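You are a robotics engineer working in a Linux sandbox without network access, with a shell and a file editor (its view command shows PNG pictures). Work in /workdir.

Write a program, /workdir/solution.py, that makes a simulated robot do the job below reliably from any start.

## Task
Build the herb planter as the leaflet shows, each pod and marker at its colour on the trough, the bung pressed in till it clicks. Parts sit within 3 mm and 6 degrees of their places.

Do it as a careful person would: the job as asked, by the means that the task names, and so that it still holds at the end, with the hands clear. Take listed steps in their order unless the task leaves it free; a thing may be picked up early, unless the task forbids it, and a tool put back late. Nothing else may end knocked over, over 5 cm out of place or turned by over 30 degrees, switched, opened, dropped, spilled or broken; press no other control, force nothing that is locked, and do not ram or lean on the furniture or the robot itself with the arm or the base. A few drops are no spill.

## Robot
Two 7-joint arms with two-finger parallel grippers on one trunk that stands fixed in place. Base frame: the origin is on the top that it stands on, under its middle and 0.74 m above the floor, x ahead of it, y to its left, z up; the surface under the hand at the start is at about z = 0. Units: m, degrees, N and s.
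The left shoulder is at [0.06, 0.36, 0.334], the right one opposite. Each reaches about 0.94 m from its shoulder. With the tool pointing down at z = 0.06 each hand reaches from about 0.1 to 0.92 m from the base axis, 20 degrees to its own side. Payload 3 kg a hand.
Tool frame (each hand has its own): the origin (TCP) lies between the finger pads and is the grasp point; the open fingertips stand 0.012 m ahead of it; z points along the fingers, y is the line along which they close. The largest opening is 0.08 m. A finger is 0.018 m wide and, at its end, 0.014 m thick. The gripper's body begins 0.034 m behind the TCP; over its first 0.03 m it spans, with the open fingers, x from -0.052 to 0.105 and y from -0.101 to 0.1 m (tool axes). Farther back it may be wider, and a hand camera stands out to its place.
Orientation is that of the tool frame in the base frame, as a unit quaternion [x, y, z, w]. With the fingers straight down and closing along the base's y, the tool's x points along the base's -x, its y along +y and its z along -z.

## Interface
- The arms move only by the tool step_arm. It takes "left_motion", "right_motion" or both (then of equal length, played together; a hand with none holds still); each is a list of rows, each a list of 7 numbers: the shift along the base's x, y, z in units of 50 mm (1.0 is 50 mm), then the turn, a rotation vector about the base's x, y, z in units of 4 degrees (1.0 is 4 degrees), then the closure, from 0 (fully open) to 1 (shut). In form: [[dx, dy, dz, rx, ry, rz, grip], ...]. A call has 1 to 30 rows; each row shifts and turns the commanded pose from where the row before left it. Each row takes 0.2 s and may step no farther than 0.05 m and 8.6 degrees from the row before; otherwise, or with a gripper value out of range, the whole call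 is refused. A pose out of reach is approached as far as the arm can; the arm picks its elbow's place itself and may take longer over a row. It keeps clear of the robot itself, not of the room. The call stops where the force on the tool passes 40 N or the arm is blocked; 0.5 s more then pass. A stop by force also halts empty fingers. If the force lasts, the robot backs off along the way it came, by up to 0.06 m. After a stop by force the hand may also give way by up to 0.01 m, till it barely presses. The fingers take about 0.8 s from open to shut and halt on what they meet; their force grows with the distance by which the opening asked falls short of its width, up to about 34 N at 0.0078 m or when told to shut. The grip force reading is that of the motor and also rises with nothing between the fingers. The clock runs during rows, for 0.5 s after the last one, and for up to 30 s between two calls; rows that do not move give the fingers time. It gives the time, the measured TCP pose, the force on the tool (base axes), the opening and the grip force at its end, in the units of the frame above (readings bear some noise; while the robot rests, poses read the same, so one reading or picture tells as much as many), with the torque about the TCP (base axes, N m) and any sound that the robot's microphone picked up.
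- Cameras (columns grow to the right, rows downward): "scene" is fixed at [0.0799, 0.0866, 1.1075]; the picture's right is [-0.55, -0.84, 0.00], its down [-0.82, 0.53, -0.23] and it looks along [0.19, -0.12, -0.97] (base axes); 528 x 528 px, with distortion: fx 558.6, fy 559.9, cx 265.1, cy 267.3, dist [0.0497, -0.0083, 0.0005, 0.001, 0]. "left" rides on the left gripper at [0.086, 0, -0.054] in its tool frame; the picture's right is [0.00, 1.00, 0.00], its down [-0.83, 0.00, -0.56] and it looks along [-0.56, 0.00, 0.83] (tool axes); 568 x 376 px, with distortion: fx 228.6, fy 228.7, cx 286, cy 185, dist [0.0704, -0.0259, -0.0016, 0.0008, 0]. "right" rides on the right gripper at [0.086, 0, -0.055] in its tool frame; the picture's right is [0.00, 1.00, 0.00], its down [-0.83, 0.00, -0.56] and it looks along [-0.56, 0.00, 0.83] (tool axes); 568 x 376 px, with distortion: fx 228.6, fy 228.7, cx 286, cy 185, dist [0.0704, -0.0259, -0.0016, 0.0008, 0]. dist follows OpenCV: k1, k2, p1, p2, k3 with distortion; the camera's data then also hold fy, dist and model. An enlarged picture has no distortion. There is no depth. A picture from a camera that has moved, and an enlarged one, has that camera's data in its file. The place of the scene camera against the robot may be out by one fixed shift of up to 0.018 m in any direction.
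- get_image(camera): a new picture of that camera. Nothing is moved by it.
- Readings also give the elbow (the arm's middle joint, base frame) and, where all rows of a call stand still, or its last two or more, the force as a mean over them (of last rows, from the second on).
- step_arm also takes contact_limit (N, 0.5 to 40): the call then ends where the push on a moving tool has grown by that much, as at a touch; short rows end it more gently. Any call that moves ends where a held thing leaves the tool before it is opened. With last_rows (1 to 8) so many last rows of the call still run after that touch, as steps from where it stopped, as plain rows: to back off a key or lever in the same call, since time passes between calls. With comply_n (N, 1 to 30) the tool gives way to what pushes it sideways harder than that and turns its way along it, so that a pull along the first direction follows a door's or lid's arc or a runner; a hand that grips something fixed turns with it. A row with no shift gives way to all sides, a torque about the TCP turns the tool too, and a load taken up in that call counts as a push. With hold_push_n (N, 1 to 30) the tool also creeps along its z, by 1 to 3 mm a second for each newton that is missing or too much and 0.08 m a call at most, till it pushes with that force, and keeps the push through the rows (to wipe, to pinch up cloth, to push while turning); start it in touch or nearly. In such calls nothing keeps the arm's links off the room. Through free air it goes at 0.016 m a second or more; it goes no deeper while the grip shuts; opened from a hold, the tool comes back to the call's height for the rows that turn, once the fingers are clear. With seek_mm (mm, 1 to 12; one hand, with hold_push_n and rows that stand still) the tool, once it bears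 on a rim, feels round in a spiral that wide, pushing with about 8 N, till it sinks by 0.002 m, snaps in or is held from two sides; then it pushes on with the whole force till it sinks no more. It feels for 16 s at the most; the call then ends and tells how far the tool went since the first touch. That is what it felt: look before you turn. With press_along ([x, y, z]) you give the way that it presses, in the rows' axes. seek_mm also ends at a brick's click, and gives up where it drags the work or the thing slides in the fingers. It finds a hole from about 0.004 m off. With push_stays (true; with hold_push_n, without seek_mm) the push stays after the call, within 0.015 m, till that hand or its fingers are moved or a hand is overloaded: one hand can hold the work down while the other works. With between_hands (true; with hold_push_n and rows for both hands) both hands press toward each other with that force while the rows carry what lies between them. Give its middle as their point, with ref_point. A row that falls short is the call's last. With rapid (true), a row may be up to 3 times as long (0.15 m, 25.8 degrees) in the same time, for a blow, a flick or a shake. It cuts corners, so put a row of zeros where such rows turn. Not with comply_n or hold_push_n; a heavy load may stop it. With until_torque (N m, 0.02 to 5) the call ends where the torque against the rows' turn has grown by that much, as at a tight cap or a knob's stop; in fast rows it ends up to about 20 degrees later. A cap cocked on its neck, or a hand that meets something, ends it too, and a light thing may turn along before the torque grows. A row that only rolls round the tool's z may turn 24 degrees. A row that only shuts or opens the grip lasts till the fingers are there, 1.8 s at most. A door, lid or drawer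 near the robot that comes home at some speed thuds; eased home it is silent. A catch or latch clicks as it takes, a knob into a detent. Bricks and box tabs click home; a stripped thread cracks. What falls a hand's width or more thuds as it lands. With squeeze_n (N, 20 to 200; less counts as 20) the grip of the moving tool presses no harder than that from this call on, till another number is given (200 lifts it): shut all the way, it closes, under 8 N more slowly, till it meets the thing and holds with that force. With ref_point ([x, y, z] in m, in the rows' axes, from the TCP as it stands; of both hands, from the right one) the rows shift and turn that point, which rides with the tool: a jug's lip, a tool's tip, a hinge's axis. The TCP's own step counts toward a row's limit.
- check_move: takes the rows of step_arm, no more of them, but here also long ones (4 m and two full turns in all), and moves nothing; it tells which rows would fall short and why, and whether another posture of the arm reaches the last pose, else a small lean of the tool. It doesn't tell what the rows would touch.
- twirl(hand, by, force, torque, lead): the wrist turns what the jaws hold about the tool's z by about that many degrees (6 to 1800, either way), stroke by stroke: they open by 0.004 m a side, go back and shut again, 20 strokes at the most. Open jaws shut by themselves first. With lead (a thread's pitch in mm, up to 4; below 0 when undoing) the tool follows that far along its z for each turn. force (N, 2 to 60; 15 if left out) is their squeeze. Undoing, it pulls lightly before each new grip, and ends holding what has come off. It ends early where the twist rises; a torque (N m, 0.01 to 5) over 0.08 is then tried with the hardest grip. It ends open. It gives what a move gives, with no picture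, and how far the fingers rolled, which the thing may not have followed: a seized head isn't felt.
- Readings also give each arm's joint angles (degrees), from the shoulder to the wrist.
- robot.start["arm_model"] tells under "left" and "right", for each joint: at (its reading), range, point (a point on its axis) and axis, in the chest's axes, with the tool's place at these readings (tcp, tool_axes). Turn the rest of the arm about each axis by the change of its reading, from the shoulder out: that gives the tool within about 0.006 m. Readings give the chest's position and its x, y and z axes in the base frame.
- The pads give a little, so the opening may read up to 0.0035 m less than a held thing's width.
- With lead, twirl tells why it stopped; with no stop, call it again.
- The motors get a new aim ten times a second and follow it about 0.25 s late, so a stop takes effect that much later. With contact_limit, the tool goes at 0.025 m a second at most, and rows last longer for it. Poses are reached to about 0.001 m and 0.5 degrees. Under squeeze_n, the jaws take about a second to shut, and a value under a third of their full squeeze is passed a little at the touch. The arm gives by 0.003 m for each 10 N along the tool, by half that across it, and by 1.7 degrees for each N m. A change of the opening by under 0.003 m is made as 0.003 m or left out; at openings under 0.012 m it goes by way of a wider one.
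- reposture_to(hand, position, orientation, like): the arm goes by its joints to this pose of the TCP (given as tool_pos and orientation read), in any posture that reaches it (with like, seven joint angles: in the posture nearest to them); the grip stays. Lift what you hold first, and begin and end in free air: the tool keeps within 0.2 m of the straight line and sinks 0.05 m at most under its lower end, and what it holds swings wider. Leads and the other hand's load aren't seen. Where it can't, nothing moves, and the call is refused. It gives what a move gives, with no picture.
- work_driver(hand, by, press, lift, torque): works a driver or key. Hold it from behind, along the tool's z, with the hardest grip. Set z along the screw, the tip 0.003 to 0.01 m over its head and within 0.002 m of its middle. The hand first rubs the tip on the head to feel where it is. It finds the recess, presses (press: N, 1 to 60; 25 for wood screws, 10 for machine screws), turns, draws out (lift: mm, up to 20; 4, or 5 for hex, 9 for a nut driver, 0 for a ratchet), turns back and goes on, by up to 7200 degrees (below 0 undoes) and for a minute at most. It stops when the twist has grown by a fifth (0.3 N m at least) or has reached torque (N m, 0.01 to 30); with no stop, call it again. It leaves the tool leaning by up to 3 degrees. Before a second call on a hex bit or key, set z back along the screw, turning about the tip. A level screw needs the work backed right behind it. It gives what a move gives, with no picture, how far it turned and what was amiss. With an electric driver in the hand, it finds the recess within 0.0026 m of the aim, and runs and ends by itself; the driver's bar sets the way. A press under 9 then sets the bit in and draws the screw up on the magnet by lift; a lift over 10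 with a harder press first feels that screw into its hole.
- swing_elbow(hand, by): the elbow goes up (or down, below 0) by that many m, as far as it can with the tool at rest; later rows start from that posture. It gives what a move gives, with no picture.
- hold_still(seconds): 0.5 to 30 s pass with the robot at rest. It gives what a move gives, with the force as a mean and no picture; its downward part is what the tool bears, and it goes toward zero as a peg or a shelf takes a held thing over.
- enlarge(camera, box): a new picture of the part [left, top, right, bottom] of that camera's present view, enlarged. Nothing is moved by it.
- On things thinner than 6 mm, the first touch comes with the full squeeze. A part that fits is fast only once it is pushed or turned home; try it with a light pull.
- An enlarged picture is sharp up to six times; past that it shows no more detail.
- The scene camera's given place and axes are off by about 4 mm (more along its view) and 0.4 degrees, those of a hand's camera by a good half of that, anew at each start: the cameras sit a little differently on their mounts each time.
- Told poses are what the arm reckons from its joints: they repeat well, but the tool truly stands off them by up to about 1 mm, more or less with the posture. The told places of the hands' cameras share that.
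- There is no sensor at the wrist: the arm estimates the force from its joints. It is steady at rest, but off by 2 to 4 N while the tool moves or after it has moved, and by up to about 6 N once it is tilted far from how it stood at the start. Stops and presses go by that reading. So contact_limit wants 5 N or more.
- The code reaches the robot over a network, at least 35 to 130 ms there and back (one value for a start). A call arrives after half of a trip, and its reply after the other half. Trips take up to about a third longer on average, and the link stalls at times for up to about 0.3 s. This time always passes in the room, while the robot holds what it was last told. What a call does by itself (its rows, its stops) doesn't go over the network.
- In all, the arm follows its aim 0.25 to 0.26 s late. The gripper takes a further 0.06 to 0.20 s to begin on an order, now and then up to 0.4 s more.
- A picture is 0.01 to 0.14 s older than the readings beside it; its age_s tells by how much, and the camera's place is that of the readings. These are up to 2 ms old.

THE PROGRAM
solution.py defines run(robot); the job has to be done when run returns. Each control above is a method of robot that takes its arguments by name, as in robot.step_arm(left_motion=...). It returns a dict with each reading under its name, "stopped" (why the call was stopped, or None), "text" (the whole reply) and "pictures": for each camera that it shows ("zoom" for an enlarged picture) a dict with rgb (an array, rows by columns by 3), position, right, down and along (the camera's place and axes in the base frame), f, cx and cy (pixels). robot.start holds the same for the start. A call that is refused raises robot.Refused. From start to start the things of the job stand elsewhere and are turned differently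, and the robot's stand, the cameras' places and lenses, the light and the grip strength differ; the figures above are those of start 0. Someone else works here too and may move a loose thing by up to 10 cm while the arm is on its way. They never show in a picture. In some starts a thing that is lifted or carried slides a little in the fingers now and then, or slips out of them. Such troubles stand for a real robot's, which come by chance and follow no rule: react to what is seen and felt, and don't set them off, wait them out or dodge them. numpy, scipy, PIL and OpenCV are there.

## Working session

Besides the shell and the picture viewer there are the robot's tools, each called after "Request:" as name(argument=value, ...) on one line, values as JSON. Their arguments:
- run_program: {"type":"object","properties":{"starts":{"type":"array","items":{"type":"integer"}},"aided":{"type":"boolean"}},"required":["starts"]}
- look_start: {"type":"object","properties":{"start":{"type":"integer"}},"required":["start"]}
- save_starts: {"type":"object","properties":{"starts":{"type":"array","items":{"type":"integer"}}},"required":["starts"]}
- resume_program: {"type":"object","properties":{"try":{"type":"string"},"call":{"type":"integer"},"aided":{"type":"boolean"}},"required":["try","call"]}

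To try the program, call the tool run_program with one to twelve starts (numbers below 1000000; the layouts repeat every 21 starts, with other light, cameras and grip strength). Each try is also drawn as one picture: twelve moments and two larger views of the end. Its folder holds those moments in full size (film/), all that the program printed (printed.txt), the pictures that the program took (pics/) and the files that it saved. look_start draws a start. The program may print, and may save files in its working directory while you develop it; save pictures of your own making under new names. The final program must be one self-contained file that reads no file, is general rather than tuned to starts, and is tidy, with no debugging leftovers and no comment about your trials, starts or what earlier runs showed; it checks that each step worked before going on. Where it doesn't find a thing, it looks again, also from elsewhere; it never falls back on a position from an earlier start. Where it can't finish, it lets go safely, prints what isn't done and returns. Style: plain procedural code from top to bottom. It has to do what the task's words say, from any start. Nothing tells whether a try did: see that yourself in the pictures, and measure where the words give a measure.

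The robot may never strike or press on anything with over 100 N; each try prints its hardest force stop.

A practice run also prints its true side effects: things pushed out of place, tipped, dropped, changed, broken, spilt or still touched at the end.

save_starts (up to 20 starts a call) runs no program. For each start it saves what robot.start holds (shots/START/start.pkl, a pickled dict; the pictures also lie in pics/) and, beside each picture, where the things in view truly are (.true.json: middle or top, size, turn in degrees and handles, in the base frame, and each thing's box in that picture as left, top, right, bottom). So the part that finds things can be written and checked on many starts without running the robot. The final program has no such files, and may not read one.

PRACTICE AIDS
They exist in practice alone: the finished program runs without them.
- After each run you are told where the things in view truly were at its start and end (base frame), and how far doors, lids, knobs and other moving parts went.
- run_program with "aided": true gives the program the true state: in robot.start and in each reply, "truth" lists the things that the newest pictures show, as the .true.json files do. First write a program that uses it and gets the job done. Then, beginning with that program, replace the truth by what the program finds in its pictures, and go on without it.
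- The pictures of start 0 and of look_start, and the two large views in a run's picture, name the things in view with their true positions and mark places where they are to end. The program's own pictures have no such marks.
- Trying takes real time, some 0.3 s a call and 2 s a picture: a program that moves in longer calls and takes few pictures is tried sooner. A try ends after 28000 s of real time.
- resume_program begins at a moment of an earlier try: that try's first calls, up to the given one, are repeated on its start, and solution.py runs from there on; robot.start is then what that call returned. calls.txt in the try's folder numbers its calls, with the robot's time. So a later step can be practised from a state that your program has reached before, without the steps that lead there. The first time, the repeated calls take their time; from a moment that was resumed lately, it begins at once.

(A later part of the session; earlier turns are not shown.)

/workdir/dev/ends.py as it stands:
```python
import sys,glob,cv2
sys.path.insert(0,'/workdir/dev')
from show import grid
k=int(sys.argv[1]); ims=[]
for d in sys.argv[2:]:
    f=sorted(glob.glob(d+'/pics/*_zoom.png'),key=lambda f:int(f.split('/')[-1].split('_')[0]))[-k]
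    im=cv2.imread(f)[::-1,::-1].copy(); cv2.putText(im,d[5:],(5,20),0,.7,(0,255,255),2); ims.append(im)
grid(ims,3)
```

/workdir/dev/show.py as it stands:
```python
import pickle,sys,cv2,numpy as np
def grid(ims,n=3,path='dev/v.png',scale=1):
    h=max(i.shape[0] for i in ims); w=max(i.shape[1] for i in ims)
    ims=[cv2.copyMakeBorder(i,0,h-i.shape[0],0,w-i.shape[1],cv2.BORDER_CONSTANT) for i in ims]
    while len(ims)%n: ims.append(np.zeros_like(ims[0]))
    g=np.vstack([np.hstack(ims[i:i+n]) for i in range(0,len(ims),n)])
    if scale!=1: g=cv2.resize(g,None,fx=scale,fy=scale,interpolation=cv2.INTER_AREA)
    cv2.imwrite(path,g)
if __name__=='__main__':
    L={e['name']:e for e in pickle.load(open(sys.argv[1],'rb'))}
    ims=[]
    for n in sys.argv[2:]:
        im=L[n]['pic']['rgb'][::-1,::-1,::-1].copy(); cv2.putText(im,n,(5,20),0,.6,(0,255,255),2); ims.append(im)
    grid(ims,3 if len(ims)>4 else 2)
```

Request:
run_program(starts=[112,113,114,115,116,117,118,119,120,121,122,123])

```text
start 112: the program ran to its end; ended at 930 s after 504 calls; force stops 0; side effects: none; picture: runs/042_start112/film.png
truly, at the start (base frame, m): herb planter trough middle [0.362, -0.143, 0.041], turned -90.0 degrees; pot plate middle [0.221, -0.165, 0.018], turned 65.0 degrees; pot basket middle [0.289, -0.375, 0.038], turned -102.0 degrees; seedling dome middle [0.264, -0.526, 0.037], turned 123.0 degrees; basil pod middle [0.344, 0.082, 0.042], turned -90.0 degrees; basil marker middle [0.309, 0.147, 0.034], turned -90.0 degrees; pot basket middle [0.362, -0.378, 0.038], turned -90.0 degrees; seedling dome middle [0.37, -0.493, 0.037], turned 17.0 degrees; thyme pod middle [0.464, 0.086, 0.042], turned -157.0 degrees; thyme marker middle [0.364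, 0.147, 0.034], turned -90.0 degrees; pot basket middle [0.493, -0.393, 0.038], turned 94.0 degrees; seedling dome middle [0.529, -0.495, 0.033], turned 140.0 degrees; chives pod middle [0.248, 0.01, 0.042], turned -27.0 degrees; chives marker middle [0.254, 0.147, 0.034], turned -90.0 degrees; gauge tube middle [0.269, 0.212, 0.052], turned -90.0 degrees; level float middle [0.334, 0.212, 0.06], turned -90.0 degrees
truly, at the end (base frame, m): herb planter trough middle [0.361, -0.143, 0.041], turned -90.0 degrees; pot plate middle [0.37, -0.144, 0.074], turned 90.0 degrees; pot basket middle [0.37, -0.21, 0.063], turned -106.0 degrees; seedling dome middle [0.37, -0.209, 0.108], turned 161.0 degrees; basil pod middle [0.369, -0.077, 0.071], turned -82.0 degrees; basil marker middle [0.322, -0.077, 0.079], turned -90.0 degrees; pot basket middle [0.37, -0.143, 0.063], turned -46.0 degrees; seedling dome middle [0.37, -0.143, 0.108], turned 88.0 degrees; thyme pod middle [0.37, -0.143, 0.071], turned 163.0 degrees; thyme marker middle [0.323, -0.144, 0.079], turned -89.0 degrees; pot basket middle [0.369, -0.077, 0.063], turned 117.0 degrees; seedling dome middle [0.369, -0.076, 0.108], turned -130.0 degrees; chives pod middle [0.37, -0.209, 0.071], turned -54.0 degrees; chives marker middle [0.323, -0.21, 0.079], turned -89.0 degrees; gauge tube middle [0.332, -0.264, 0.06], turned 51.0 degrees; level float middle [0.332, -0.264, 0.068], turned -78.0 degrees
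The planter is built.

start 113: the program ran to its end; ended at 1003 s after 500 calls; force stops 0; side effects: none; picture: runs/042_start113/film.png
truly, at the start (base frame, m): herb planter trough middle [0.354, -0.04, 0.041], turned -87.0 degrees; pot plate middle [0.24, -0.046, 0.018], turned -87.0 degrees; pot basket middle [0.263, -0.273, 0.038], turned -34.0 degrees; seedling dome middle [0.227, -0.433, 0.033], turned 88.0 degrees; basil pod middle [0.288, 0.163, 0.042], turned -133.0 degrees; basil marker middle [0.285, 0.246, 0.034], turned -87.0 degrees; pot basket middle [0.376, -0.298, 0.038], turned 88.0 degrees; seedling dome middle [0.371, -0.408, 0.037], turned -134.0 degrees; thyme pod middle [0.473, 0.17, 0.042], turned 17.0 degrees; thyme marker middle [0.34, 0.249, 0.034], turned -87.0 degrees; pot basket middle [0.457, -0.27, 0.038], turned -87.0 degrees; seedling dome middle [0.494, -0.399, 0.037], turned -59.0 degrees; chives pod middle [0.226, 0.124, 0.042], turned 90.0 degrees; chives marker middle [0.23, 0.243, 0.034], turned -87.0 degrees; gauge tube middle [0.241, 0.309, 0.052], turned -87.0 degrees; level float middle [0.306, 0.313, 0.06], turned -87.0 degrees
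truly, at the end (base frame, m): herb planter trough middle [0.353, -0.04, 0.041], turned -87.0 degrees; pot plate middle [0.361, -0.039, 0.074], turned -87.0 degrees; pot basket middle [0.365, -0.105, 0.063], turned -19.0 degrees; seedling dome middle [0.364, -0.104, 0.108], turned 74.0 degrees; basil pod middle [0.358, 0.027, 0.071], turned -160.0 degrees; basil marker middle [0.311, 0.024, 0.079], turned -87.0 degrees; pot basket middle [0.361, -0.039, 0.063], turned 111.0 degrees; seedling dome middle [0.361, -0.04, 0.108], turned -120.0 degrees; thyme pod middle [0.361, -0.039, 0.071], turned 40.0 degrees; thyme marker middle [0.314, -0.041, 0.079], turned -87.0 degrees; pot basket middle [0.358, 0.028, 0.063], turned -32.0 degrees; seedling dome middle [0.358, 0.027, 0.108], turned -66.0 degrees; chives pod middle [0.364, -0.105, 0.071], turned 60.0 degrees; chives marker middle [0.317, -0.107, 0.079], turned -88.0 degrees; gauge tube middle [0.329, -0.162, 0.06], turned -4.0 degrees; level float middle [0.329, -0.163, 0.068], turned 110.0 degrees
The planter is built.

start 114: the program ran to its end; ended at 1429 s after 664 calls; force stops 0; side effects: none; picture: runs/042_start114/film.png
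truly, at the start (base frame, m): herb planter trough middle [0.362, -0.175, 0.041], turned -89.0 degrees; pot plate middle [0.248, -0.177, 0.018], turned -89.0 degrees; pot basket middle [0.181, -0.42, 0.022], turned -41.0 degrees; seedling dome middle [0.284, -0.525, 0.037], turned -95.0 degrees; basil pod middle [0.341, 0.05, 0.042], turned -89.0 degrees; basil marker middle [0.305, 0.114, 0.034], turned -89.0 degrees; pot basket middle [0.351, -0.409, 0.038], turned -129.0 degrees; seedling dome middle [0.366, -0.547, 0.037], turned -8.0 degrees; thyme pod middle [0.469, 0.028, 0.042], turned 80.0 degrees; thyme marker middle [0.36, 0.115, 0.034], turned -89.0 degrees; pot basket middle [0.456, -0.409, 0.038], turned -89.0 degrees; seedling dome middle [0.515, -0.523, 0.037], turned 16.0 degrees; chives pod middle [0.17, -0.035, 0.016], turned -92.0 degrees; chives marker middle [0.25, 0.114, 0.034], turned -89.0 degrees; gauge tube middle [0.265, 0.179, 0.052], turned -89.0 degrees; level float middle [0.33, 0.18, 0.06], turned -89.0 degrees
truly, at the end (base frame, m): herb planter trough middle [0.362, -0.175, 0.041], turned -89.0 degrees; pot plate middle [0.369, -0.175, 0.074], turned -89.0 degrees; pot basket middle [0.37, -0.241, 0.063], turned 31.0 degrees; seedling dome middle [0.371, -0.241, 0.108], turned -46.0 degrees; basil pod middle [0.37, -0.108, 0.071], turned -128.0 degrees; basil marker middle [0.322, -0.11, 0.079], turned -89.0 degrees; pot basket middle [0.37, -0.175, 0.063], turned -87.0 degrees; seedling dome middle [0.37, -0.174, 0.108], turned 49.0 degrees; thyme pod middle [0.371, -0.174, 0.071], turned 94.0 degrees; thyme marker middle [0.323, -0.176, 0.079], turned -89.0 degrees; pot basket middle [0.369, -0.109, 0.063], turned -65.0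 degrees; seedling dome middle [0.369, -0.108, 0.108], turned 62.0 degrees; chives pod middle [0.371, -0.241, 0.071], turned -167.0 degrees; chives marker middle [0.324, -0.242, 0.079], turned -89.0 degrees; gauge tube middle [0.333, -0.296, 0.06], turned 43.0 degrees; level float middle [0.333, -0.296, 0.068], turned -41.0 degrees
The planter is built.

start 115: the program ran to its end; ended at 962 s after 493 calls; force stops 0; side effects: none; picture: runs/042_start115/film.png
truly, at the start (base frame, m): herb planter trough middle [0.347, -0.116, 0.041], turned -90.0 degrees; pot plate middle [0.233, -0.117, 0.018], turned -90.0 degrees; pot basket middle [0.239, -0.363, 0.038], turned 128.0 degrees; seedling dome middle [0.227, -0.492, 0.037], turned 91.0 degrees; basil pod middle [0.284, 0.081, 0.042], turned 3.0 degrees; basil marker middle [0.291, 0.173, 0.034], turned -90.0 degrees; pot basket middle [0.348, -0.351, 0.038], turned -90.0 degrees; seedling dome middle [0.351, -0.483, 0.037], turned -179.0 degrees; thyme pod middle [0.456, 0.106, 0.042], turned -67.0 degrees; thyme marker middle [0.346, 0.174, 0.034], turned -90.0 degrees; pot basket middle [0.44, -0.35, 0.038], turned -90.0 degrees; seedling dome middle [0.45, -0.471, 0.037], turned 64.0 degrees; chives pod middle [0.201, 0.02, 0.042], turned 105.0 degrees; chives marker middle [0.236, 0.173, 0.034], turned -90.0 degrees; gauge tube middle [0.251, 0.238, 0.052], turned -90.0 degrees; level float middle [0.316, 0.238, 0.06], turned -90.0 degrees
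truly, at the end (base frame, m): herb planter trough middle [0.346, -0.117, 0.041], turned -90.0 degrees; pot plate middle [0.354, -0.117, 0.074], turned -90.0 degrees; pot basket middle [0.354, -0.183, 0.063], turned 109.0 degrees; seedling dome middle [0.355, -0.183, 0.108], turned 13.0 degrees; basil pod middle [0.355, -0.051, 0.071], turned -7.0 degrees; basil marker middle [0.307, -0.051, 0.079], turned -90.0 degrees; pot basket middle [0.354, -0.117, 0.063], turned -48.0 degrees; seedling dome middle [0.354, -0.116, 0.108], turned -95.0 degrees; thyme pod middle [0.354, -0.117, 0.071], turned -100.0 degrees; thyme marker middle [0.307, -0.117, 0.079], turned -90.0 degrees; pot basket middle [0.354, -0.05, 0.063], turned -41.0 degrees; seedling dome middle [0.355, -0.05, 0.108], turned 110.0 degrees; chives pod middle [0.355, -0.183, 0.071], turned 110.0 degrees; chives marker middle [0.308, -0.183, 0.079], turned -90.0 degrees; gauge tube middle [0.316, -0.238, 0.06], turned 37.0 degrees; level float middle [0.316, -0.238, 0.068], turned 75.0 degrees
The planter is built.

start 116: the program ran to its end; ended at 981 s after 513 calls; force stops 0; side effects: none; picture: runs/042_start116/film.png
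truly, at the start (base frame, m): herb planter trough middle [0.352, -0.138, 0.041], turned -88.0 degrees; pot plate middle [0.238, -0.142, 0.018], turned -88.0 degrees; pot basket middle [0.195, -0.36, 0.032], turned 68.0 degrees; seedling dome middle [0.236, -0.485, 0.037], turned -44.0 degrees; basil pod middle [0.326, 0.086, 0.042], turned -88.0 degrees; basil marker middle [0.289, 0.15, 0.034], turned -88.0 degrees; pot basket middle [0.36, -0.373, 0.038], turned -88.0 degrees; seedling dome middle [0.328, -0.45, 0.037], turned 167.0 degrees; thyme pod middle [0.487, 0.135, 0.042], turned -33.0 degrees; thyme marker middle [0.344, 0.152, 0.034], turned -88.0 degrees; pot basket middle [0.448, -0.349, 0.038], turned 30.0 degrees; seedling dome middle [0.491, -0.464, 0.037], turned -177.0 degrees; chives pod middle [0.239, 0.047, 0.042], turned 84.0 degrees; chives marker middle [0.234, 0.148, 0.034], turned -88.0 degrees; gauge tube middle [0.247, 0.214, 0.052], turned -88.0 degrees; level float middle [0.312, 0.216, 0.06], turned -88.0 degrees
truly, at the end (base frame, m): herb planter trough middle [0.352, -0.137, 0.041], turned -88.0 degrees; pot plate middle [0.36, -0.137, 0.074], turned -88.0 degrees; pot basket middle [0.362, -0.203, 0.063], turned 16.0 degrees; seedling dome middle [0.363, -0.203, 0.108], turned 20.0 degrees; basil pod middle [0.358, -0.072, 0.071], turned -98.0 degrees; basil marker middle [0.311, -0.073, 0.079], turned -88.0 degrees; pot basket middle [0.36, -0.136, 0.063], turned -31.0 degrees; seedling dome middle [0.361, -0.136, 0.108], turned -143.0 degrees; thyme pod middle [0.36, -0.136, 0.071], turned -49.0 degrees; thyme marker middle [0.313, -0.139, 0.079], turned -88.0 degrees; pot basket middle [0.358, -0.071, 0.063], turned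 53.0 degrees; seedling dome middle [0.358, -0.071, 0.108], turned -144.0 degrees; chives pod middle [0.363, -0.203, 0.071], turned 123.0 degrees; chives marker middle [0.316, -0.205, 0.079], turned -88.0 degrees; gauge tube middle [0.327, -0.259, 0.06], turned -93.0 degrees; level float middle [0.327, -0.259, 0.068], turned -67.0 degrees
The planter is built.

start 117: the program ran to its end; ended at 1114 s after 574 calls; force stops 1, the hardest at 40 N; side effects: none; picture: runs/042_start117/film.png
truly, at the start (base frame, m): herb planter trough middle [0.31, -0.137, 0.041], turned -90.0 degrees; pot plate middle [0.154, -0.081, 0.017], turned -111.0 degrees; pot basket middle [0.216, -0.372, 0.038], turned -90.0 degrees; seedling dome middle [0.173, -0.494, 0.037], turned -143.0 degrees; basil pod middle [0.258, 0.097, 0.042], turned 166.0 degrees; basil marker middle [0.257, 0.153, 0.034], turned -90.0 degrees; pot basket middle [0.308, -0.372, 0.038], turned -90.0 degrees; seedling dome middle [0.293, -0.51, 0.037], turned -44.0 degrees; thyme pod middle [0.417, 0.093, 0.042], turned 3.0 degrees; thyme marker middle [0.312, 0.153, 0.034], turned -90.0 degrees; pot basket middle [0.422, -0.348, 0.038], turned 10.0 degrees; seedling dome middle [0.443, -0.544, 0.032], turned -10.0 degrees; chives pod middle [0.112, 0.122, 0.016], turned 89.0 degrees; chives marker middle [0.202, 0.153, 0.034], turned -90.0 degrees; gauge tube middle [0.217, 0.218, 0.052], turned -90.0 degrees; level float middle [0.282, 0.218, 0.06], turned -90.0 degrees
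truly, at the end (base frame, m): herb planter trough middle [0.31, -0.137, 0.041], turned -90.0 degrees; pot plate middle [0.318, -0.137, 0.074], turned -90.0 degrees; pot basket middle [0.318, -0.204, 0.063], turned -29.0 degrees; seedling dome middle [0.318, -0.203, 0.108], turned -64.0 degrees; basil pod middle [0.319, -0.071, 0.071], turned 171.0 degrees; basil marker middle [0.271, -0.071, 0.079], turned -90.0 degrees; pot basket middle [0.318, -0.138, 0.063], turned -59.0 degrees; seedling dome middle [0.318, -0.137, 0.108], turned 30.0 degrees; thyme pod middle [0.318, -0.137, 0.071], turned 11.0 degrees; thyme marker middle [0.271, -0.137, 0.079], turned -90.0 degrees; pot basket middle [0.318, -0.071, 0.063], turned 40.0 degrees; seedling dome middle [0.318, -0.071, 0.108], turned 112.0 degrees; chives pod middle [0.319, -0.203, 0.071], turned 47.0 degrees; chives marker middle [0.271, -0.203, 0.079], turned -90.0 degrees; gauge tube middle [0.28, -0.258, 0.06], turned 98.0 degrees; level float middle [0.281, -0.257, 0.068], turned -5.0 degrees
The planter is built.

start 118: the program ran to its end; ended at 980 s after 494 calls; force stops 0; side effects: none; picture: runs/042_start118/film.png
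truly, at the start (base frame, m): herb planter trough middle [0.355, -0.123, 0.041], turned -89.0 degrees; pot plate middle [0.241, -0.125, 0.018], turned -89.0 degrees; pot basket middle [0.267, -0.36, 0.038], turned -89.0 degrees; seedling dome middle [0.236, -0.446, 0.037], turned 128.0 degrees; basil pod middle [0.367, 0.11, 0.042], turned -114.0 degrees; basil marker middle [0.295, 0.166, 0.034], turned -89.0 degrees; pot basket middle [0.359, -0.358, 0.038], turned -89.0 degrees; seedling dome middle [0.358, -0.481, 0.037], turned 57.0 degrees; thyme pod middle [0.434, 0.127, 0.042], turned 77.0 degrees; thyme marker middle [0.35, 0.167, 0.034], turned -89.0 degrees; pot basket middle [0.468, -0.333, 0.038], turned 159.0 degrees; seedling dome middle [0.458, -0.508, 0.037], turned -66.0 degrees; chives pod middle [0.22, 0.045, 0.042], turned 150.0 degrees; chives marker middle [0.24, 0.165, 0.034], turned -89.0 degrees; gauge tube middle [0.254, 0.23, 0.052], turned -89.0 degrees; level float middle [0.319, 0.231, 0.06], turned -89.0 degrees
truly, at the end (base frame, m): herb planter trough middle [0.355, -0.123, 0.041], turned -89.0 degrees; pot plate middle [0.363, -0.123, 0.074], turned -89.0 degrees; pot basket middle [0.364, -0.189, 0.063], turned -45.0 degrees; seedling dome middle [0.364, -0.189, 0.108], turned -167.0 degrees; basil pod middle [0.361, -0.057, 0.071], turned -111.0 degrees; basil marker middle [0.314, -0.057, 0.079], turned -89.0 degrees; pot basket middle [0.363, -0.123, 0.063], turned -36.0 degrees; seedling dome middle [0.364, -0.123, 0.108], turned 92.0 degrees; thyme pod middle [0.364, -0.122, 0.071], turned 20.0 degrees; thyme marker middle [0.316, -0.124, 0.079], turned -89.0 degrees; pot basket middle [0.361, -0.057, 0.063], turned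 -130.0 degrees; seedling dome middle [0.361, -0.057, 0.108], turned -17.0 degrees; chives pod middle [0.365, -0.189, 0.071], turned 177.0 degrees; chives marker middle [0.318, -0.189, 0.079], turned -89.0 degrees; gauge tube middle [0.328, -0.244, 0.06], turned 34.0 degrees; level float middle [0.328, -0.244, 0.068], turned -104.0 degrees
The planter is built.

start 119: the program ran to its end; ended at 999 s after 513 calls; force stops 0; side effects: none; picture: runs/042_start119/film.png
truly, at the start (base frame, m): herb planter trough middle [0.364, -0.124, 0.041], turned -89.0 degrees; pot plate middle [0.224, -0.118, 0.018], turned 70.0 degrees; pot basket middle [0.27, -0.339, 0.038], turned 84.0 degrees; seedling dome middle [0.218, -0.512, 0.032], turned -157.0 degrees; basil pod middle [0.343, 0.101, 0.042], turned -89.0 degrees; basil marker middle [0.308, 0.165, 0.034], turned -89.0 degrees; pot basket middle [0.262, -0.418, 0.038], turned -11.0 degrees; seedling dome middle [0.349, -0.46, 0.037], turned -58.0 degrees; thyme pod middle [0.418, 0.102, 0.042], turned -89.0 degrees; thyme marker middle [0.363, 0.166, 0.034], turned -89.0 degrees; pot basket middle [0.492, -0.341, 0.038], turned 175.0 degrees; seedling dome middle [0.407, -0.343, 0.037], turned -70.0 degrees; chives pod middle [0.171, 0.071, 0.017], turned 104.0 degrees; chives marker middle [0.253, 0.165, 0.034], turned -89.0 degrees; gauge tube middle [0.267, 0.23, 0.052], turned -89.0 degrees; level float middle [0.332, 0.231, 0.06], turned -89.0 degrees
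truly, at the end (base frame, m): herb planter trough middle [0.364, -0.124, 0.041], turned -89.0 degrees; pot plate middle [0.371, -0.124, 0.074], turned 91.0 degrees; pot basket middle [0.372, -0.124, 0.063], turned 71.0 degrees; seedling dome middle [0.372, -0.19, 0.108], turned -79.0 degrees; basil pod middle [0.37, -0.057, 0.071], turned -96.0 degrees; basil marker middle [0.324, -0.059, 0.079], turned -89.0 degrees; pot basket middle [0.372, -0.189, 0.063], turned 65.0 degrees; seedling dome middle [0.372, -0.123, 0.108], turned -3.0 degrees; thyme pod middle [0.372, -0.123, 0.071], turned -134.0 degrees; thyme marker middle [0.325, -0.125, 0.079], turned -89.0 degrees; pot basket middle [0.37, -0.057, 0.063], turned -131.0 degrees; seedling dome middle [0.371, -0.058, 0.108], turned -14.0 degrees; chives pod middle [0.372, -0.189, 0.071], turned 147.0 degrees; chives marker middle [0.326, -0.191, 0.079], turned -89.0 degrees; gauge tube middle [0.336, -0.245, 0.06], turned 101.0 degrees; level float middle [0.336, -0.245, 0.068], turned 34.0 degrees
The planter is built.

start 120: the program ran to its end; ended at 929 s after 495 calls; force stops 1, the hardest at 40 N; side effects: none; picture: runs/042_start120/film.png
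truly, at the start (base frame, m): herb planter trough middle [0.329, -0.171, 0.041], turned -92.0 degrees; pot plate middle [0.215, -0.166, 0.018], turned -92.0 degrees; pot basket middle [0.218, -0.421, 0.038], turned 64.0 degrees; seedling dome middle [0.231, -0.533, 0.037], turned 91.0 degrees; basil pod middle [0.32, 0.055, 0.042], turned -92.0 degrees; basil marker middle [0.287, 0.121, 0.034], turned -92.0 degrees; pot basket middle [0.344, -0.436, 0.038], turned -58.0 degrees; seedling dome middle [0.437, -0.475, 0.037], turned 111.0 degrees; thyme pod middle [0.458, 0.097, 0.042], turned 124.0 degrees; thyme marker middle [0.342, 0.119, 0.034], turned -92.0 degrees; pot basket middle [0.461, -0.394, 0.038], turned -88.0 degrees; seedling dome middle [0.459, -0.575, 0.032], turned 164.0 degrees; chives pod middle [0.204, 0.055, 0.042], turned -6.0 degrees; chives marker middle [0.232, 0.123, 0.034], turned -92.0 degrees; gauge tube middle [0.25, 0.188, 0.052], turned -92.0 degrees; level float middle [0.315, 0.185, 0.06], turned -92.0 degrees
truly, at the end (base frame, m): herb planter trough middle [0.328, -0.171, 0.041], turned -92.0 degrees; pot plate middle [0.337, -0.171, 0.074], turned -92.0 degrees; pot basket middle [0.334, -0.237, 0.063], turned 137.0 degrees; seedling dome middle [0.334, -0.237, 0.108], turned 162.0 degrees; basil pod middle [0.339, -0.105, 0.071], turned -128.0 degrees; basil marker middle [0.292, -0.103, 0.079], turned -92.0 degrees; pot basket middle [0.337, -0.171, 0.063], turned -7.0 degrees; seedling dome middle [0.337, -0.171, 0.108], turned 125.0 degrees; thyme pod middle [0.337, -0.171, 0.071], turned 158.0 degrees; thyme marker middle [0.29, -0.17, 0.079], turned -92.0 degrees; pot basket middle [0.339, -0.105, 0.063], turned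 -74.0 degrees; seedling dome middle [0.339, -0.104, 0.108], turned 130.0 degrees; chives pod middle [0.334, -0.237, 0.071], turned -43.0 degrees; chives marker middle [0.287, -0.236, 0.079], turned -92.0 degrees; gauge tube middle [0.294, -0.291, 0.06], turned 116.0 degrees; level float middle [0.294, -0.291, 0.068], turned 141.0 degrees
The planter is built.

start 121: the program ran to its end; ended at 1218 s after 608 calls; force stops 0; side effects: none; picture: runs/042_start121/film.png
truly, at the start (base frame, m): herb planter trough middle [0.349, -0.144, 0.041], turned -94.0 degrees; pot plate middle [0.235, -0.137, 0.018], turned -94.0 degrees; pot basket middle [0.258, -0.358, 0.038], turned -78.0 degrees; seedling dome middle [0.21, -0.521, 0.037], turned -3.0 degrees; basil pod middle [0.346, 0.081, 0.042], turned -94.0 degrees; basil marker middle [0.315, 0.149, 0.034], turned -94.0 degrees; pot basket middle [0.333, -0.379, 0.038], turned -94.0 degrees; seedling dome middle [0.327, -0.474, 0.037], turned -94.0 degrees; thyme pod middle [0.464, 0.084, 0.042], turned 93.0 degrees; thyme marker middle [0.37, 0.145, 0.034], turned -94.0 degrees; pot basket middle [0.455, -0.405, 0.038], turned 170.0 degrees; seedling dome middle [0.441, -0.557, 0.033], turned -14.0 degrees; chives pod middle [0.219, 0.097, 0.042], turned 29.0 degrees; chives marker middle [0.26, 0.152, 0.034], turned -94.0 degrees; gauge tube middle [0.279, 0.216, 0.052], turned -94.0 degrees; level float middle [0.344, 0.212, 0.06], turned -94.0 degrees
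truly, at the end (base frame, m): herb planter trough middle [0.349, -0.144, 0.041], turned -94.0 degrees; pot plate middle [0.357, -0.145, 0.074], turned -94.0 degrees; pot basket middle [0.357, -0.144, 0.063], turned -31.0 degrees; seedling dome middle [0.353, -0.21, 0.108], turned 78.0 degrees; basil pod middle [0.362, -0.079, 0.071], turned -105.0 degrees; basil marker middle [0.315, -0.076, 0.079], turned -94.0 degrees; pot basket middle [0.353, -0.211, 0.063], turned -129.0 degrees; seedling dome middle [0.358, -0.144, 0.108], turned -18.0 degrees; thyme pod middle [0.358, -0.144, 0.071], turned 31.0 degrees; thyme marker middle [0.31, -0.141, 0.079], turned -94.0 degrees; pot basket middle [0.361, -0.079, 0.063], turned -173.0 degrees; seedling dome middle [0.362, -0.078, 0.108], turned 46.0 degrees; chives pod middle [0.353, -0.21, 0.071], turned -63.0 degrees; chives marker middle [0.306, -0.207, 0.079], turned -94.0 degrees; gauge tube middle [0.312, -0.263, 0.06], turned 121.0 degrees; level float middle [0.312, -0.263, 0.068], turned 147.0 degrees
The planter is built.

start 122: the program ran to its end; ended at 1057 s after 539 calls; force stops 0; side effects: none; picture: runs/042_start122/film.png
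truly, at the start (base frame, m): herb planter trough middle [0.358, -0.148, 0.041], turned -91.0 degrees; pot plate middle [0.244, -0.146, 0.018], turned -91.0 degrees; pot basket middle [0.259, -0.381, 0.038], turned -91.0 degrees; seedling dome middle [0.256, -0.51, 0.037], turned 43.0 degrees; basil pod middle [0.389, 0.048, 0.042], turned -10.0 degrees; basil marker middle [0.311, 0.143, 0.034], turned -91.0 degrees; pot basket middle [0.351, -0.383, 0.038], turned -91.0 degrees; seedling dome middle [0.349, -0.478, 0.037], turned -91.0 degrees; thyme pod middle [0.453, 0.069, 0.042], turned 147.0 degrees; thyme marker middle [0.366, 0.141, 0.034], turned -91.0 degrees; pot basket middle [0.443, -0.385, 0.038], turned -91.0 degrees; seedling dome middle [0.512, -0.472, 0.035], turned -25.0 degrees; chives pod middle [0.27, 0.079, 0.042], turned -91.0 degrees; chives marker middle [0.256, 0.144, 0.034], turned -91.0 degrees; gauge tube middle [0.272, 0.209, 0.052], turned -91.0 degrees; level float middle [0.337, 0.207, 0.06], turned -91.0 degrees
truly, at the end (base frame, m): herb planter trough middle [0.357, -0.148, 0.041], turned -91.0 degrees; pot plate middle [0.365, -0.148, 0.074], turned -91.0 degrees; pot basket middle [0.364, -0.214, 0.063], turned -58.0 degrees; seedling dome middle [0.365, -0.214, 0.108], turned 101.0 degrees; basil pod middle [0.367, -0.082, 0.071], turned -15.0 degrees; basil marker middle [0.32, -0.081, 0.079], turned -91.0 degrees; pot basket middle [0.365, -0.148, 0.063], turned -42.0 degrees; seedling dome middle [0.365, -0.148, 0.108], turned -29.0 degrees; thyme pod middle [0.365, -0.148, 0.071], turned 119.0 degrees; thyme marker middle [0.319, -0.148, 0.079], turned -91.0 degrees; pot basket middle [0.367, -0.082, 0.063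], turned -48.0 degrees; seedling dome middle [0.366, -0.082, 0.108], turned 50.0 degrees; chives pod middle [0.365, -0.215, 0.071], turned -133.0 degrees; chives marker middle [0.317, -0.214, 0.079], turned -91.0 degrees; gauge tube middle [0.325, -0.268, 0.06], turned 37.0 degrees; level float middle [0.326, -0.268, 0.068], turned 143.0 degrees
The planter is built.

start 123: the program ran to its end; ended at 1055 s after 516 calls; force stops 0; side effects: none; picture: runs/042_start123/film.png
truly, at the start (base frame, m): herb planter trough middle [0.288, -0.087, 0.041], turned -88.0 degrees; pot plate middle [0.174, -0.09, 0.018], turned -88.0 degrees; pot basket middle [0.196, -0.314, 0.038], turned -35.0 degrees; seedling dome middle [0.169, -0.438, 0.037], turned 62.0 degrees; basil pod middle [0.264, 0.137, 0.042], turned -88.0 degrees; basil marker middle [0.227, 0.201, 0.034], turned -88.0 degrees; pot basket middle [0.294, -0.322, 0.038], turned -88.0 degrees; seedling dome middle [0.313, -0.445, 0.037], turned -91.0 degrees; thyme pod middle [0.421, 0.184, 0.042], turned -63.0 degrees; thyme marker middle [0.282, 0.203, 0.034], turned -88.0 degrees; pot basket middle [0.386, -0.319, 0.038], turned -88.0 degrees; seedling dome middle [0.401, -0.462, 0.037], turned -7.0 degrees; chives pod middle [0.189, 0.135, 0.042], turned -88.0 degrees; chives marker middle [0.172, 0.2, 0.034], turned -88.0 degrees; gauge tube middle [0.185, 0.265, 0.052], turned -88.0 degrees; level float middle [0.25, 0.267, 0.06], turned -88.0 degrees
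truly, at the end (base frame, m): herb planter trough middle [0.288, -0.087, 0.041], turned -89.0 degrees; pot plate middle [0.296, -0.087, 0.074], turned -89.0 degrees; pot basket middle [0.297, -0.153, 0.063], turned -5.0 degrees; seedling dome middle [0.297, -0.153, 0.108], turned 75.0 degrees; basil pod middle [0.294, -0.02, 0.071], turned -126.0 degrees; basil marker middle [0.247, -0.022, 0.079], turned -89.0 degrees; pot basket middle [0.296, -0.087, 0.063], turned -44.0 degrees; seedling dome middle [0.296, -0.087, 0.108], turned -28.0 degrees; thyme pod middle [0.295, -0.087, 0.071], turned -90.0 degrees; thyme marker middle [0.249, -0.088, 0.079], turned -88.0 degrees; pot basket middle [0.295, -0.02, 0.063], turned -64.0 degrees; seedling dome middle [0.295, -0.02, 0.108], turned 60.0 degrees; chives pod middle [0.297, -0.152, 0.071], turned -76.0 degrees; chives marker middle [0.251, -0.154, 0.079], turned 91.0 degrees; gauge tube middle [0.261, -0.209, 0.06], turned -92.0 degrees; level float middle [0.261, -0.209, 0.068], turned 110.0 degrees
The planter is built.
```

```bash
cd /workdir; for d in runs/042_*; do echo "-- $d: $(awk '/== plate/{p=1} /== basket/{p=0} p' $d/debug.txt | grep -E "sink|push|stopped" | cut -c10-60 | tr '\n' '|') snaps $(grep -c snap $d/debug.txt)"; grep -E "Setback|thud|set down|STAGE|limit at" $d/debug.txt | cut -c1-140; done; python3 dev/ends.py 1 runs/042_*
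```

```text
-- runs/042_start112: ]    sink left -0.2 F [ 0.7 -1.1  5. ] off [0.06 0.| snaps 1
Setback: the purple pod is not where it was.
-- runs/042_start113: ]    sink left -0.3 F [1.2 0.2 2.9] off [-0.12 -0.1| snaps 1
[ 636 111] == bung: left cost 37 lean 0 yaw 7 at [ 193. -213.   14.   90.  -83.] STAGE (23s)
-- runs/042_start114: ]    sink left -0.3 F [-0.7  0.2  1.5] off [-0.4  -| snaps 1
[ 205  39] == basket: left cost 65 lean 19 yaw 6 at [ 207. -414.   16.   79.  -84.] STAGE (24s)
Setback: the left hand was held up on its way down.
[ 257  41] == basket: right cost 72 lean 43 yaw -163 at [ 212. -416.   21.   87.  -84.] STAGE (18s)
Setback: the basket has to be taken another way.
[ 291  42] == basket: right cost 67 lean 44 yaw -164 at [ 207. -418.   17.   79.  -84.] STAGE (21s)
Setback: the fingers did not close on the basket.
[ 331  44] == basket: left cost 88 lean 19 yaw 6 at [ 207. -418.   17.   79.  -84.] STAGE (19s)
Setback: the left hand was held up on its way down.
[ 372  45] == basket: left cost 94 lean 26 yaw 7 at [ 211. -414.   21.   86.  -83.] STAGE (20s)
Setback: the left hand was held up on its way down.
[ 418  47] == basket: left cost 122 lean 14 yaw 7 at [ 210. -414.   23.   91.  -83.] STAGE (20s)
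[ 622  72] == yellow pod: right cost 42 lean 22 yaw 1 at [203. -32.  14.  83. -89.] STAGE (23s)
Setback: the yellow marker has to be taken another way.
Setback: the yellow marker has turned in the fingers.
Setback: the yellow marker has turned in the fingers.
Setback: the yellow marker stuck 16 mm short of its seat.
[1053 143] set down
-- runs/042_start115: ]    sink left -0.3 F [ 0.2 -0.5  3.4] off [-0.35 -| snaps 1
-- runs/042_start116: ]    sink left -0.5 F [-1.3  0.1  3.7] off [-0.03  | snaps 1
[ 196  37] == basket: left cost 38 lean 27 yaw 4 at [ 208. -360.    7.   26.  -86.] STAGE (13s)
-- runs/042_start117: ]    sink left -0.5 F [-0.8 -2.5  2. ] off [-0.23 -| snaps 1
[ 341  58] == yellow pod: right cost 50 lean 39 yaw 171 at [143. 123.  13.  84. -90.] STAGE (59s)
[ 721 113] == bung: left cost 48 lean 4 yaw -10 at [ 203. -306.    9.    0.  147.] STAGE (14s)
Setback: the left arm found no free way.
[ 874 125]      stopped: stopped in row 11 (left hand): the force on the tool passed its limit at 40 N (the readings are from after the stop
-- runs/042_start118: ]    sink left -0.2 F [0.  1.7 1.4] off [ 0.56 -0.1| snaps 1
-- runs/042_start119: ]    sink left -0.5 F [-0.5  1.3  4.3] off [ 0.56 -| snaps 1
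Setback: the left arm found no free way.
[ 322  58] == yellow pod: left cost 44 lean 13 yaw 12 at [202.  77.  13.  84. -78.] STAGE (26s)
-- runs/042_start120: ]    sink left -0.3 F [1.9 0.1 3.1] off [-0.04 -0.2| snaps 1
[ 701 121]      stopped: stopped in row 12 (left hand): the force on the tool passed its limit at 40 N (the readings are from after the stop
-- runs/042_start121: ]      stopped: stopped in row 8 (left hand): the h|]    sink left -0.4 F [0.4 2.3 2.4] off [ 0.04 -0.1| snaps 1
Setback: the plate has slipped out of the fingers.
Setback: the basket has slipped out of the fingers.
Setback: the basket has slipped out of the fingers.
Setback: the bung has slipped out of the fingers.
-- runs/042_start122: ]    sink left -0.3 F [-1.2 -0.1  3.3] off [0.12 0.| snaps 1
[ 656 123] == bung: left cost 56 lean 37 yaw 178 at [ 201. -286.    9.   64.  -90.] STAGE (32s)
-- runs/042_start123: ]    sink left -0.5 F [ 1.2 -0.6  2.4] off [-0.06  | snaps 1
[ 615 103] == tube: right cost 26 lean 23 yaw -26 at [187. 267.  11.   0.   4.] STAGE (21s)
```

View /workdir/dev/v.png

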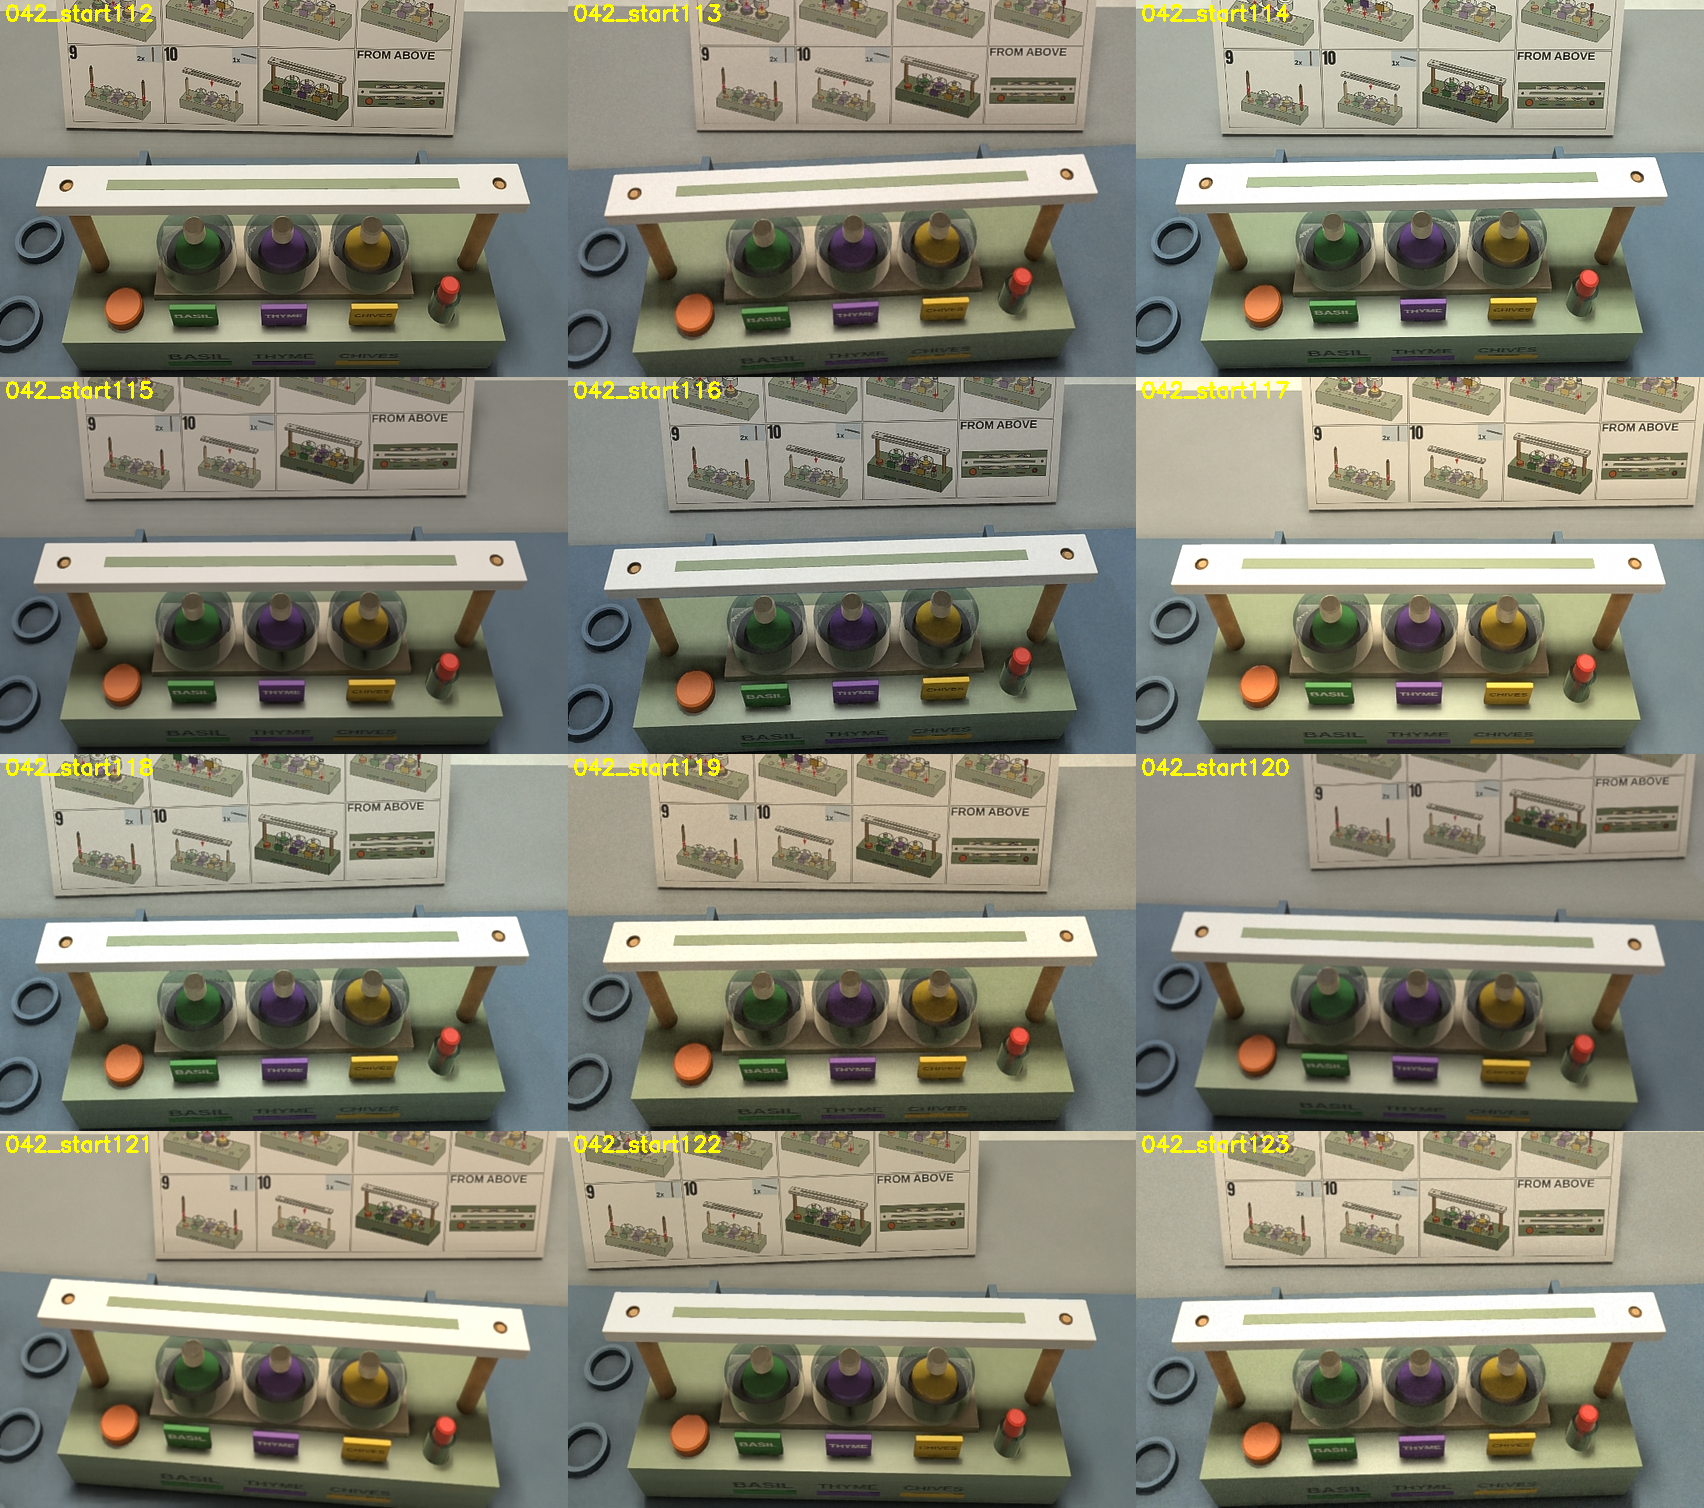

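```bash
cd /workdir; awk '/^\[ 20[0-9]/{p=1} /^\[ 5[0-9][0-9]/{p=0} p' runs/042_start114/debug.txt | cut -c1-165 | head -60; for r in 034_start30 034_start51 035_start72; do echo $r; grep -A4 -E "basket.*STAGE" runs/$r/debug.txt | cut -c1-140; done
```

```text
[ 202  38]      stopped: stopped in row 28 (right hand): touch 
[ 202  38]    sink left 0.7 F [-0.6 -1.2  0.9] off [0.33 0.18] at [-0.08  8.4  35.66] open 50.0
[ 205  39]    trough 0.77 [0.14 0.17 0.06 0.02]
[ 205  39]    confirm 0.53 [ 0.14  0.12 -0.27 -0.3   0.19 -0.  ] 
[ 205  39] == basket: left cost 65 lean 19 yaw 6 at [ 207. -414.   16.   79.  -84.] STAGE (24s)
[ 243  40]    refit 0.38 (was 0.37) [ 4.77 -1.75  0.84] tilt 80.5 free 0.38/80.0
[ 254  41]    refit 0.41 (was 0.37) [0.2  0.15 3.68] tilt 87.0 free 0.41/81.8
[ 255  41]      stopped: None {'left hand out of reach, approached as far as the arm can': 'row 2 (row 2: the arm would meet the other arm; short by 0.0 m and 3.0 de
Setback: the left hand was held up on its way down.
[ 257  41]      stopped: None {'left hand out of reach, approached as far as the arm can': 'row 3 (row 3: the arm would meet the other arm; short by 0.006 m and 0.0 
[ 257  41] == basket: right cost 72 lean 43 yaw -163 at [ 212. -416.   21.   87.  -84.] STAGE (18s)
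[ 291  42]    refit 0.44 (was 0.37) [-4.66 -2.57 -4.32] tilt 78.6 free 0.44/78.6
Setback: the basket has to be taken another way.
[ 291  42] == basket: right cost 67 lean 44 yaw -164 at [ 207. -418.   17.   79.  -84.] STAGE (21s)
[ 316  43]    refit 0.41 (was 0.37) [-0.34  0.09  0.02] tilt 78.7 free 0.41/78.7
[ 321  44]    refit 0.42 (was 0.37) [0.12 0.02 0.  ] tilt 78.7 free 0.42/78.7
Setback: the fingers did not close on the basket.
[ 331  44] == basket: left cost 88 lean 19 yaw 6 at [ 207. -418.   17.   79.  -84.] STAGE (19s)
[ 359  44]    reposture False [ 63.  70.  31.  45. -11.  72. -95.] [ 46.  23. -24.  77.  -6.  88. -63.]
[ 361  44]    reposture False [ 63.  70.  31.  45. -11.  72. -95.] [ 54.  46.   4.  61.  -9.  80. -79.]
[ 363  44]    reposture False [ 63.  70.  31.  45. -11.  72. -95.] [ 58.  58.  18.  54. -10.  76. -87.]
[ 364  44]    reposture False [ 63.  70.  31.  45. -11.  72. -95.] [ 61.  63.  22.  50.  -9.  74. -91.]
[ 368  44]    glide [ 196.69 -419.5   122.79]
[ 369  45]    refit 0.32 (was 0.37) [3.99 4.42 3.98] tilt 86.4 free 0.32/81.8
[ 372  45]      stopped: None {'left hand out of reach, approached as far as the arm can': 'row 1 (row 1: the arm would meet the other arm; short by 0.002 m and 4.0 
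Setback: the left hand was held up on its way down.
[ 372  45] == basket: left cost 94 lean 26 yaw 7 at [ 211. -414.   21.   86.  -83.] STAGE (20s)
[ 396  45]    reposture True [  41.   65.   43.   14.  -22.   56. -105.] [  38.   50.   22.   40.    2.   44. -108.]
[ 396  45]    reposture False [  67.   66.   19.   48.    9.   71. -101.] [  38.   50.   22.   40.    2.   44. -108.]
[ 398  45]    reposture False [  67.   66.   19.   48.    9.   71. -101.] [  51.   59.   25.   44.    1.   57. -102.]
[ 399  45]    reposture False [  67.   66.   19.   48.    9.   71. -101.] [  59.   63.   23.   46.    4.   64. -101.]
[ 404  45]    glide [ 179.71 -417.86  129.54]
[ 404  46]    refit 0.31 (was 0.37) [-0.68 -0.02 -0.43] tilt 84.7 free 0.31/82.1
[ 411  47]    refit 0.35 (was 0.37) [ 0.02 -0.43  2.88] tilt 90.6 free 0.35/83.0
[ 415  47]      stopped: None {'left hand out of reach, approached as far as the arm can': 'row 2 (row 2: the arm would meet the other arm; short by 0.001 m and 3.0 
Setback: the left hand was held up on its way down.
[ 418  47] == basket: left cost 122 lean 14 yaw 7 at [ 210. -414.   23.   91.  -83.] STAGE (20s)
[ 442  47]    reposture True [  39.   64.   44.   14.  -27.   53. -101.] [  36.   49.   24.   40.   -4.   41. -103.]
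[ 442  47]    reposture False [ 66.  65.  22.  49.  -6.  69. -95.] [  36.   49.   24.   40.   -4.   41. -103.]
[ 444  47]    reposture False [ 66.  65.  22.  49.  -6.  69. -95.] [ 50.  58.  25.  44.  -7.  55. -98.]
[ 446  47]    reposture False [ 66.  65.  22.  49.  -6.  69. -95.] [ 57.  62.  25.  47.  -8.  62. -96.]
[ 450  47]    glide [ 204.32 -415.14  125.59]
[ 451  48]    refit 0.36 (was 0.37) [ 1.03  0.87 -2.53] tilt 86.1 free 0.36/82.0
[ 458  49]    refit 0.40 (was 0.37) [-1.82 -0.05 -4.12] tilt 83.2 free 0.40/83.2
[ 471  49]    held 35.2 [-0.09  0.01 -0.08  0.07  0.05 -0.04]
[ 475  49]    reposture False [ 86.  12.  -7. 137.   1.  32.  79.] [ 38.  30.  35.  84. -40.  33.  14.]
[ 479  50]    in hand 0.78 bottom [2.67 0.22 0.71] top [ 2.47  0.2  -0.06] turn [-0.   -0.83  0.02] 
[ 485  51]    in hand 0.61 bottom [ 0.39  0.02 -0.4 ] top [ 0.46 -0.   -0.11] turn [-0.01  0.31  0.03] SLID
[ 489  51]    sink left -1.4 F [-0.8 -0.3  1.5] off [-0.14 -0.42] at [ -42.5  -211.08   35.8 ] open 35.2
[ 493  51] == basket: right cost 24 lean 43 yaw -180 at [ 150. -135.   17.   80.   90.]  (1s)
034_start30
[ 189  37] == basket: right cost 63 lean 50 yaw -160 at [ 210. -416.   16.   79.  -83.] STAGE (13s)
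[ 207  38]    refit 0.47 (was 0.48) [-1.98  0.9   0.02] tilt 78.9 free 0.47/78.8
[ 209  38]      stopped: None {'right hand out of reach, approached as far as the arm can': "row 7 (row 7: the arm would meet the robot's bo
Setback: the right hand was held up on its way down.
[ 211  38] == basket: left cost 70 lean 11 yaw 7 at [ 208. -415.   16.   79.  -83.] STAGE (13s)
[ 232  38]    reposture False [ 61.  68.  34.  50. -22.  70. -89.] [ 47.  22. -26.  80. -10.  87. -60.]
[ 234  38]    reposture False [ 61.  68.  34.  50. -22.  70. -89.] [ 54.  45.   5.  65. -16.  78. -74.]
[ 235  38]    reposture False [ 61.  68.  34.  50. -22.  70. -89.] [ 58.  56.  19.  57. -19.  74. -82.]
[ 236  38]    reposture False [ 61.  68.  34.  50. -22.  70. -89.] [ 60.  62.  27.  53. -20.  72. -85.]
--
[ 241  38] == basket: right cost 89 lean 44 yaw -164 at [ 208. -415.   16.   79.  -83.] STAGE (13s)
[ 268  39]    refit 0.47 (was 0.48) [ 0.27 -0.47 -0.06] tilt 78.8 free 0.47/78.7
[ 272  40]    refit 0.48 (was 0.48) [-0.16  0.1  -0.03] tilt 78.8 free 0.48/78.6
[ 281  40]    held 40.6 [-0.1  -0.04  0.26 -0.1  -0.03 -0.12]
[ 288  41]    in hand 0.40 bottom [-2.77  0.42  1.4 ] top [-2.8   1.14  1.44] turn [-0.46 -0.05  0.61] 
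034_start51
[ 194  37] == basket: right cost 66 lean 43 yaw -163 at [ 208. -419.   16.   79.  -83.] STAGE (12s)
[ 219  38]    refit 0.46 (was 0.53) [1.27 1.77 0.29] tilt 78.7 free 0.46/78.7
[ 224  39]    refit 0.48 (was 0.53) [-0.13  0.06 -0.06] tilt 78.5 free 0.48/78.6
[ 232  39]    held 40.8 [ 0.05 -0.01  0.61 -0.    0.15  0.12]
[ 243  40]    in hand 0.48 bottom [-2.29  0.25  0.28] top [-2.5   1.74  0.61] turn [-0.82 -0.41  1.32] 
035_start72
[ 194  37] == basket: right cost 68 lean 44 yaw -163 at [ 207. -415.   17.   79.  -83.] STAGE (15s)
[ 222  38]    refit 0.42 (was 0.46) [ 1.58 -0.82 -0.05] tilt 78.6 free 0.42/78.5
[ 227  39]    refit 0.46 (was 0.46) [ 0.02 -0.01  0.01] tilt 78.6 free 0.46/78.6
[ 236  39]    held 40.7 [ 0.03 -0.07  0.18 -0.14  0.1  -0.05]
[ 242  40]    in hand 0.45 bottom [-1.88 -0.13  0.05] top [-1.87  0.09  0.04] turn [-0.12  0.01  0.2 ] 
```

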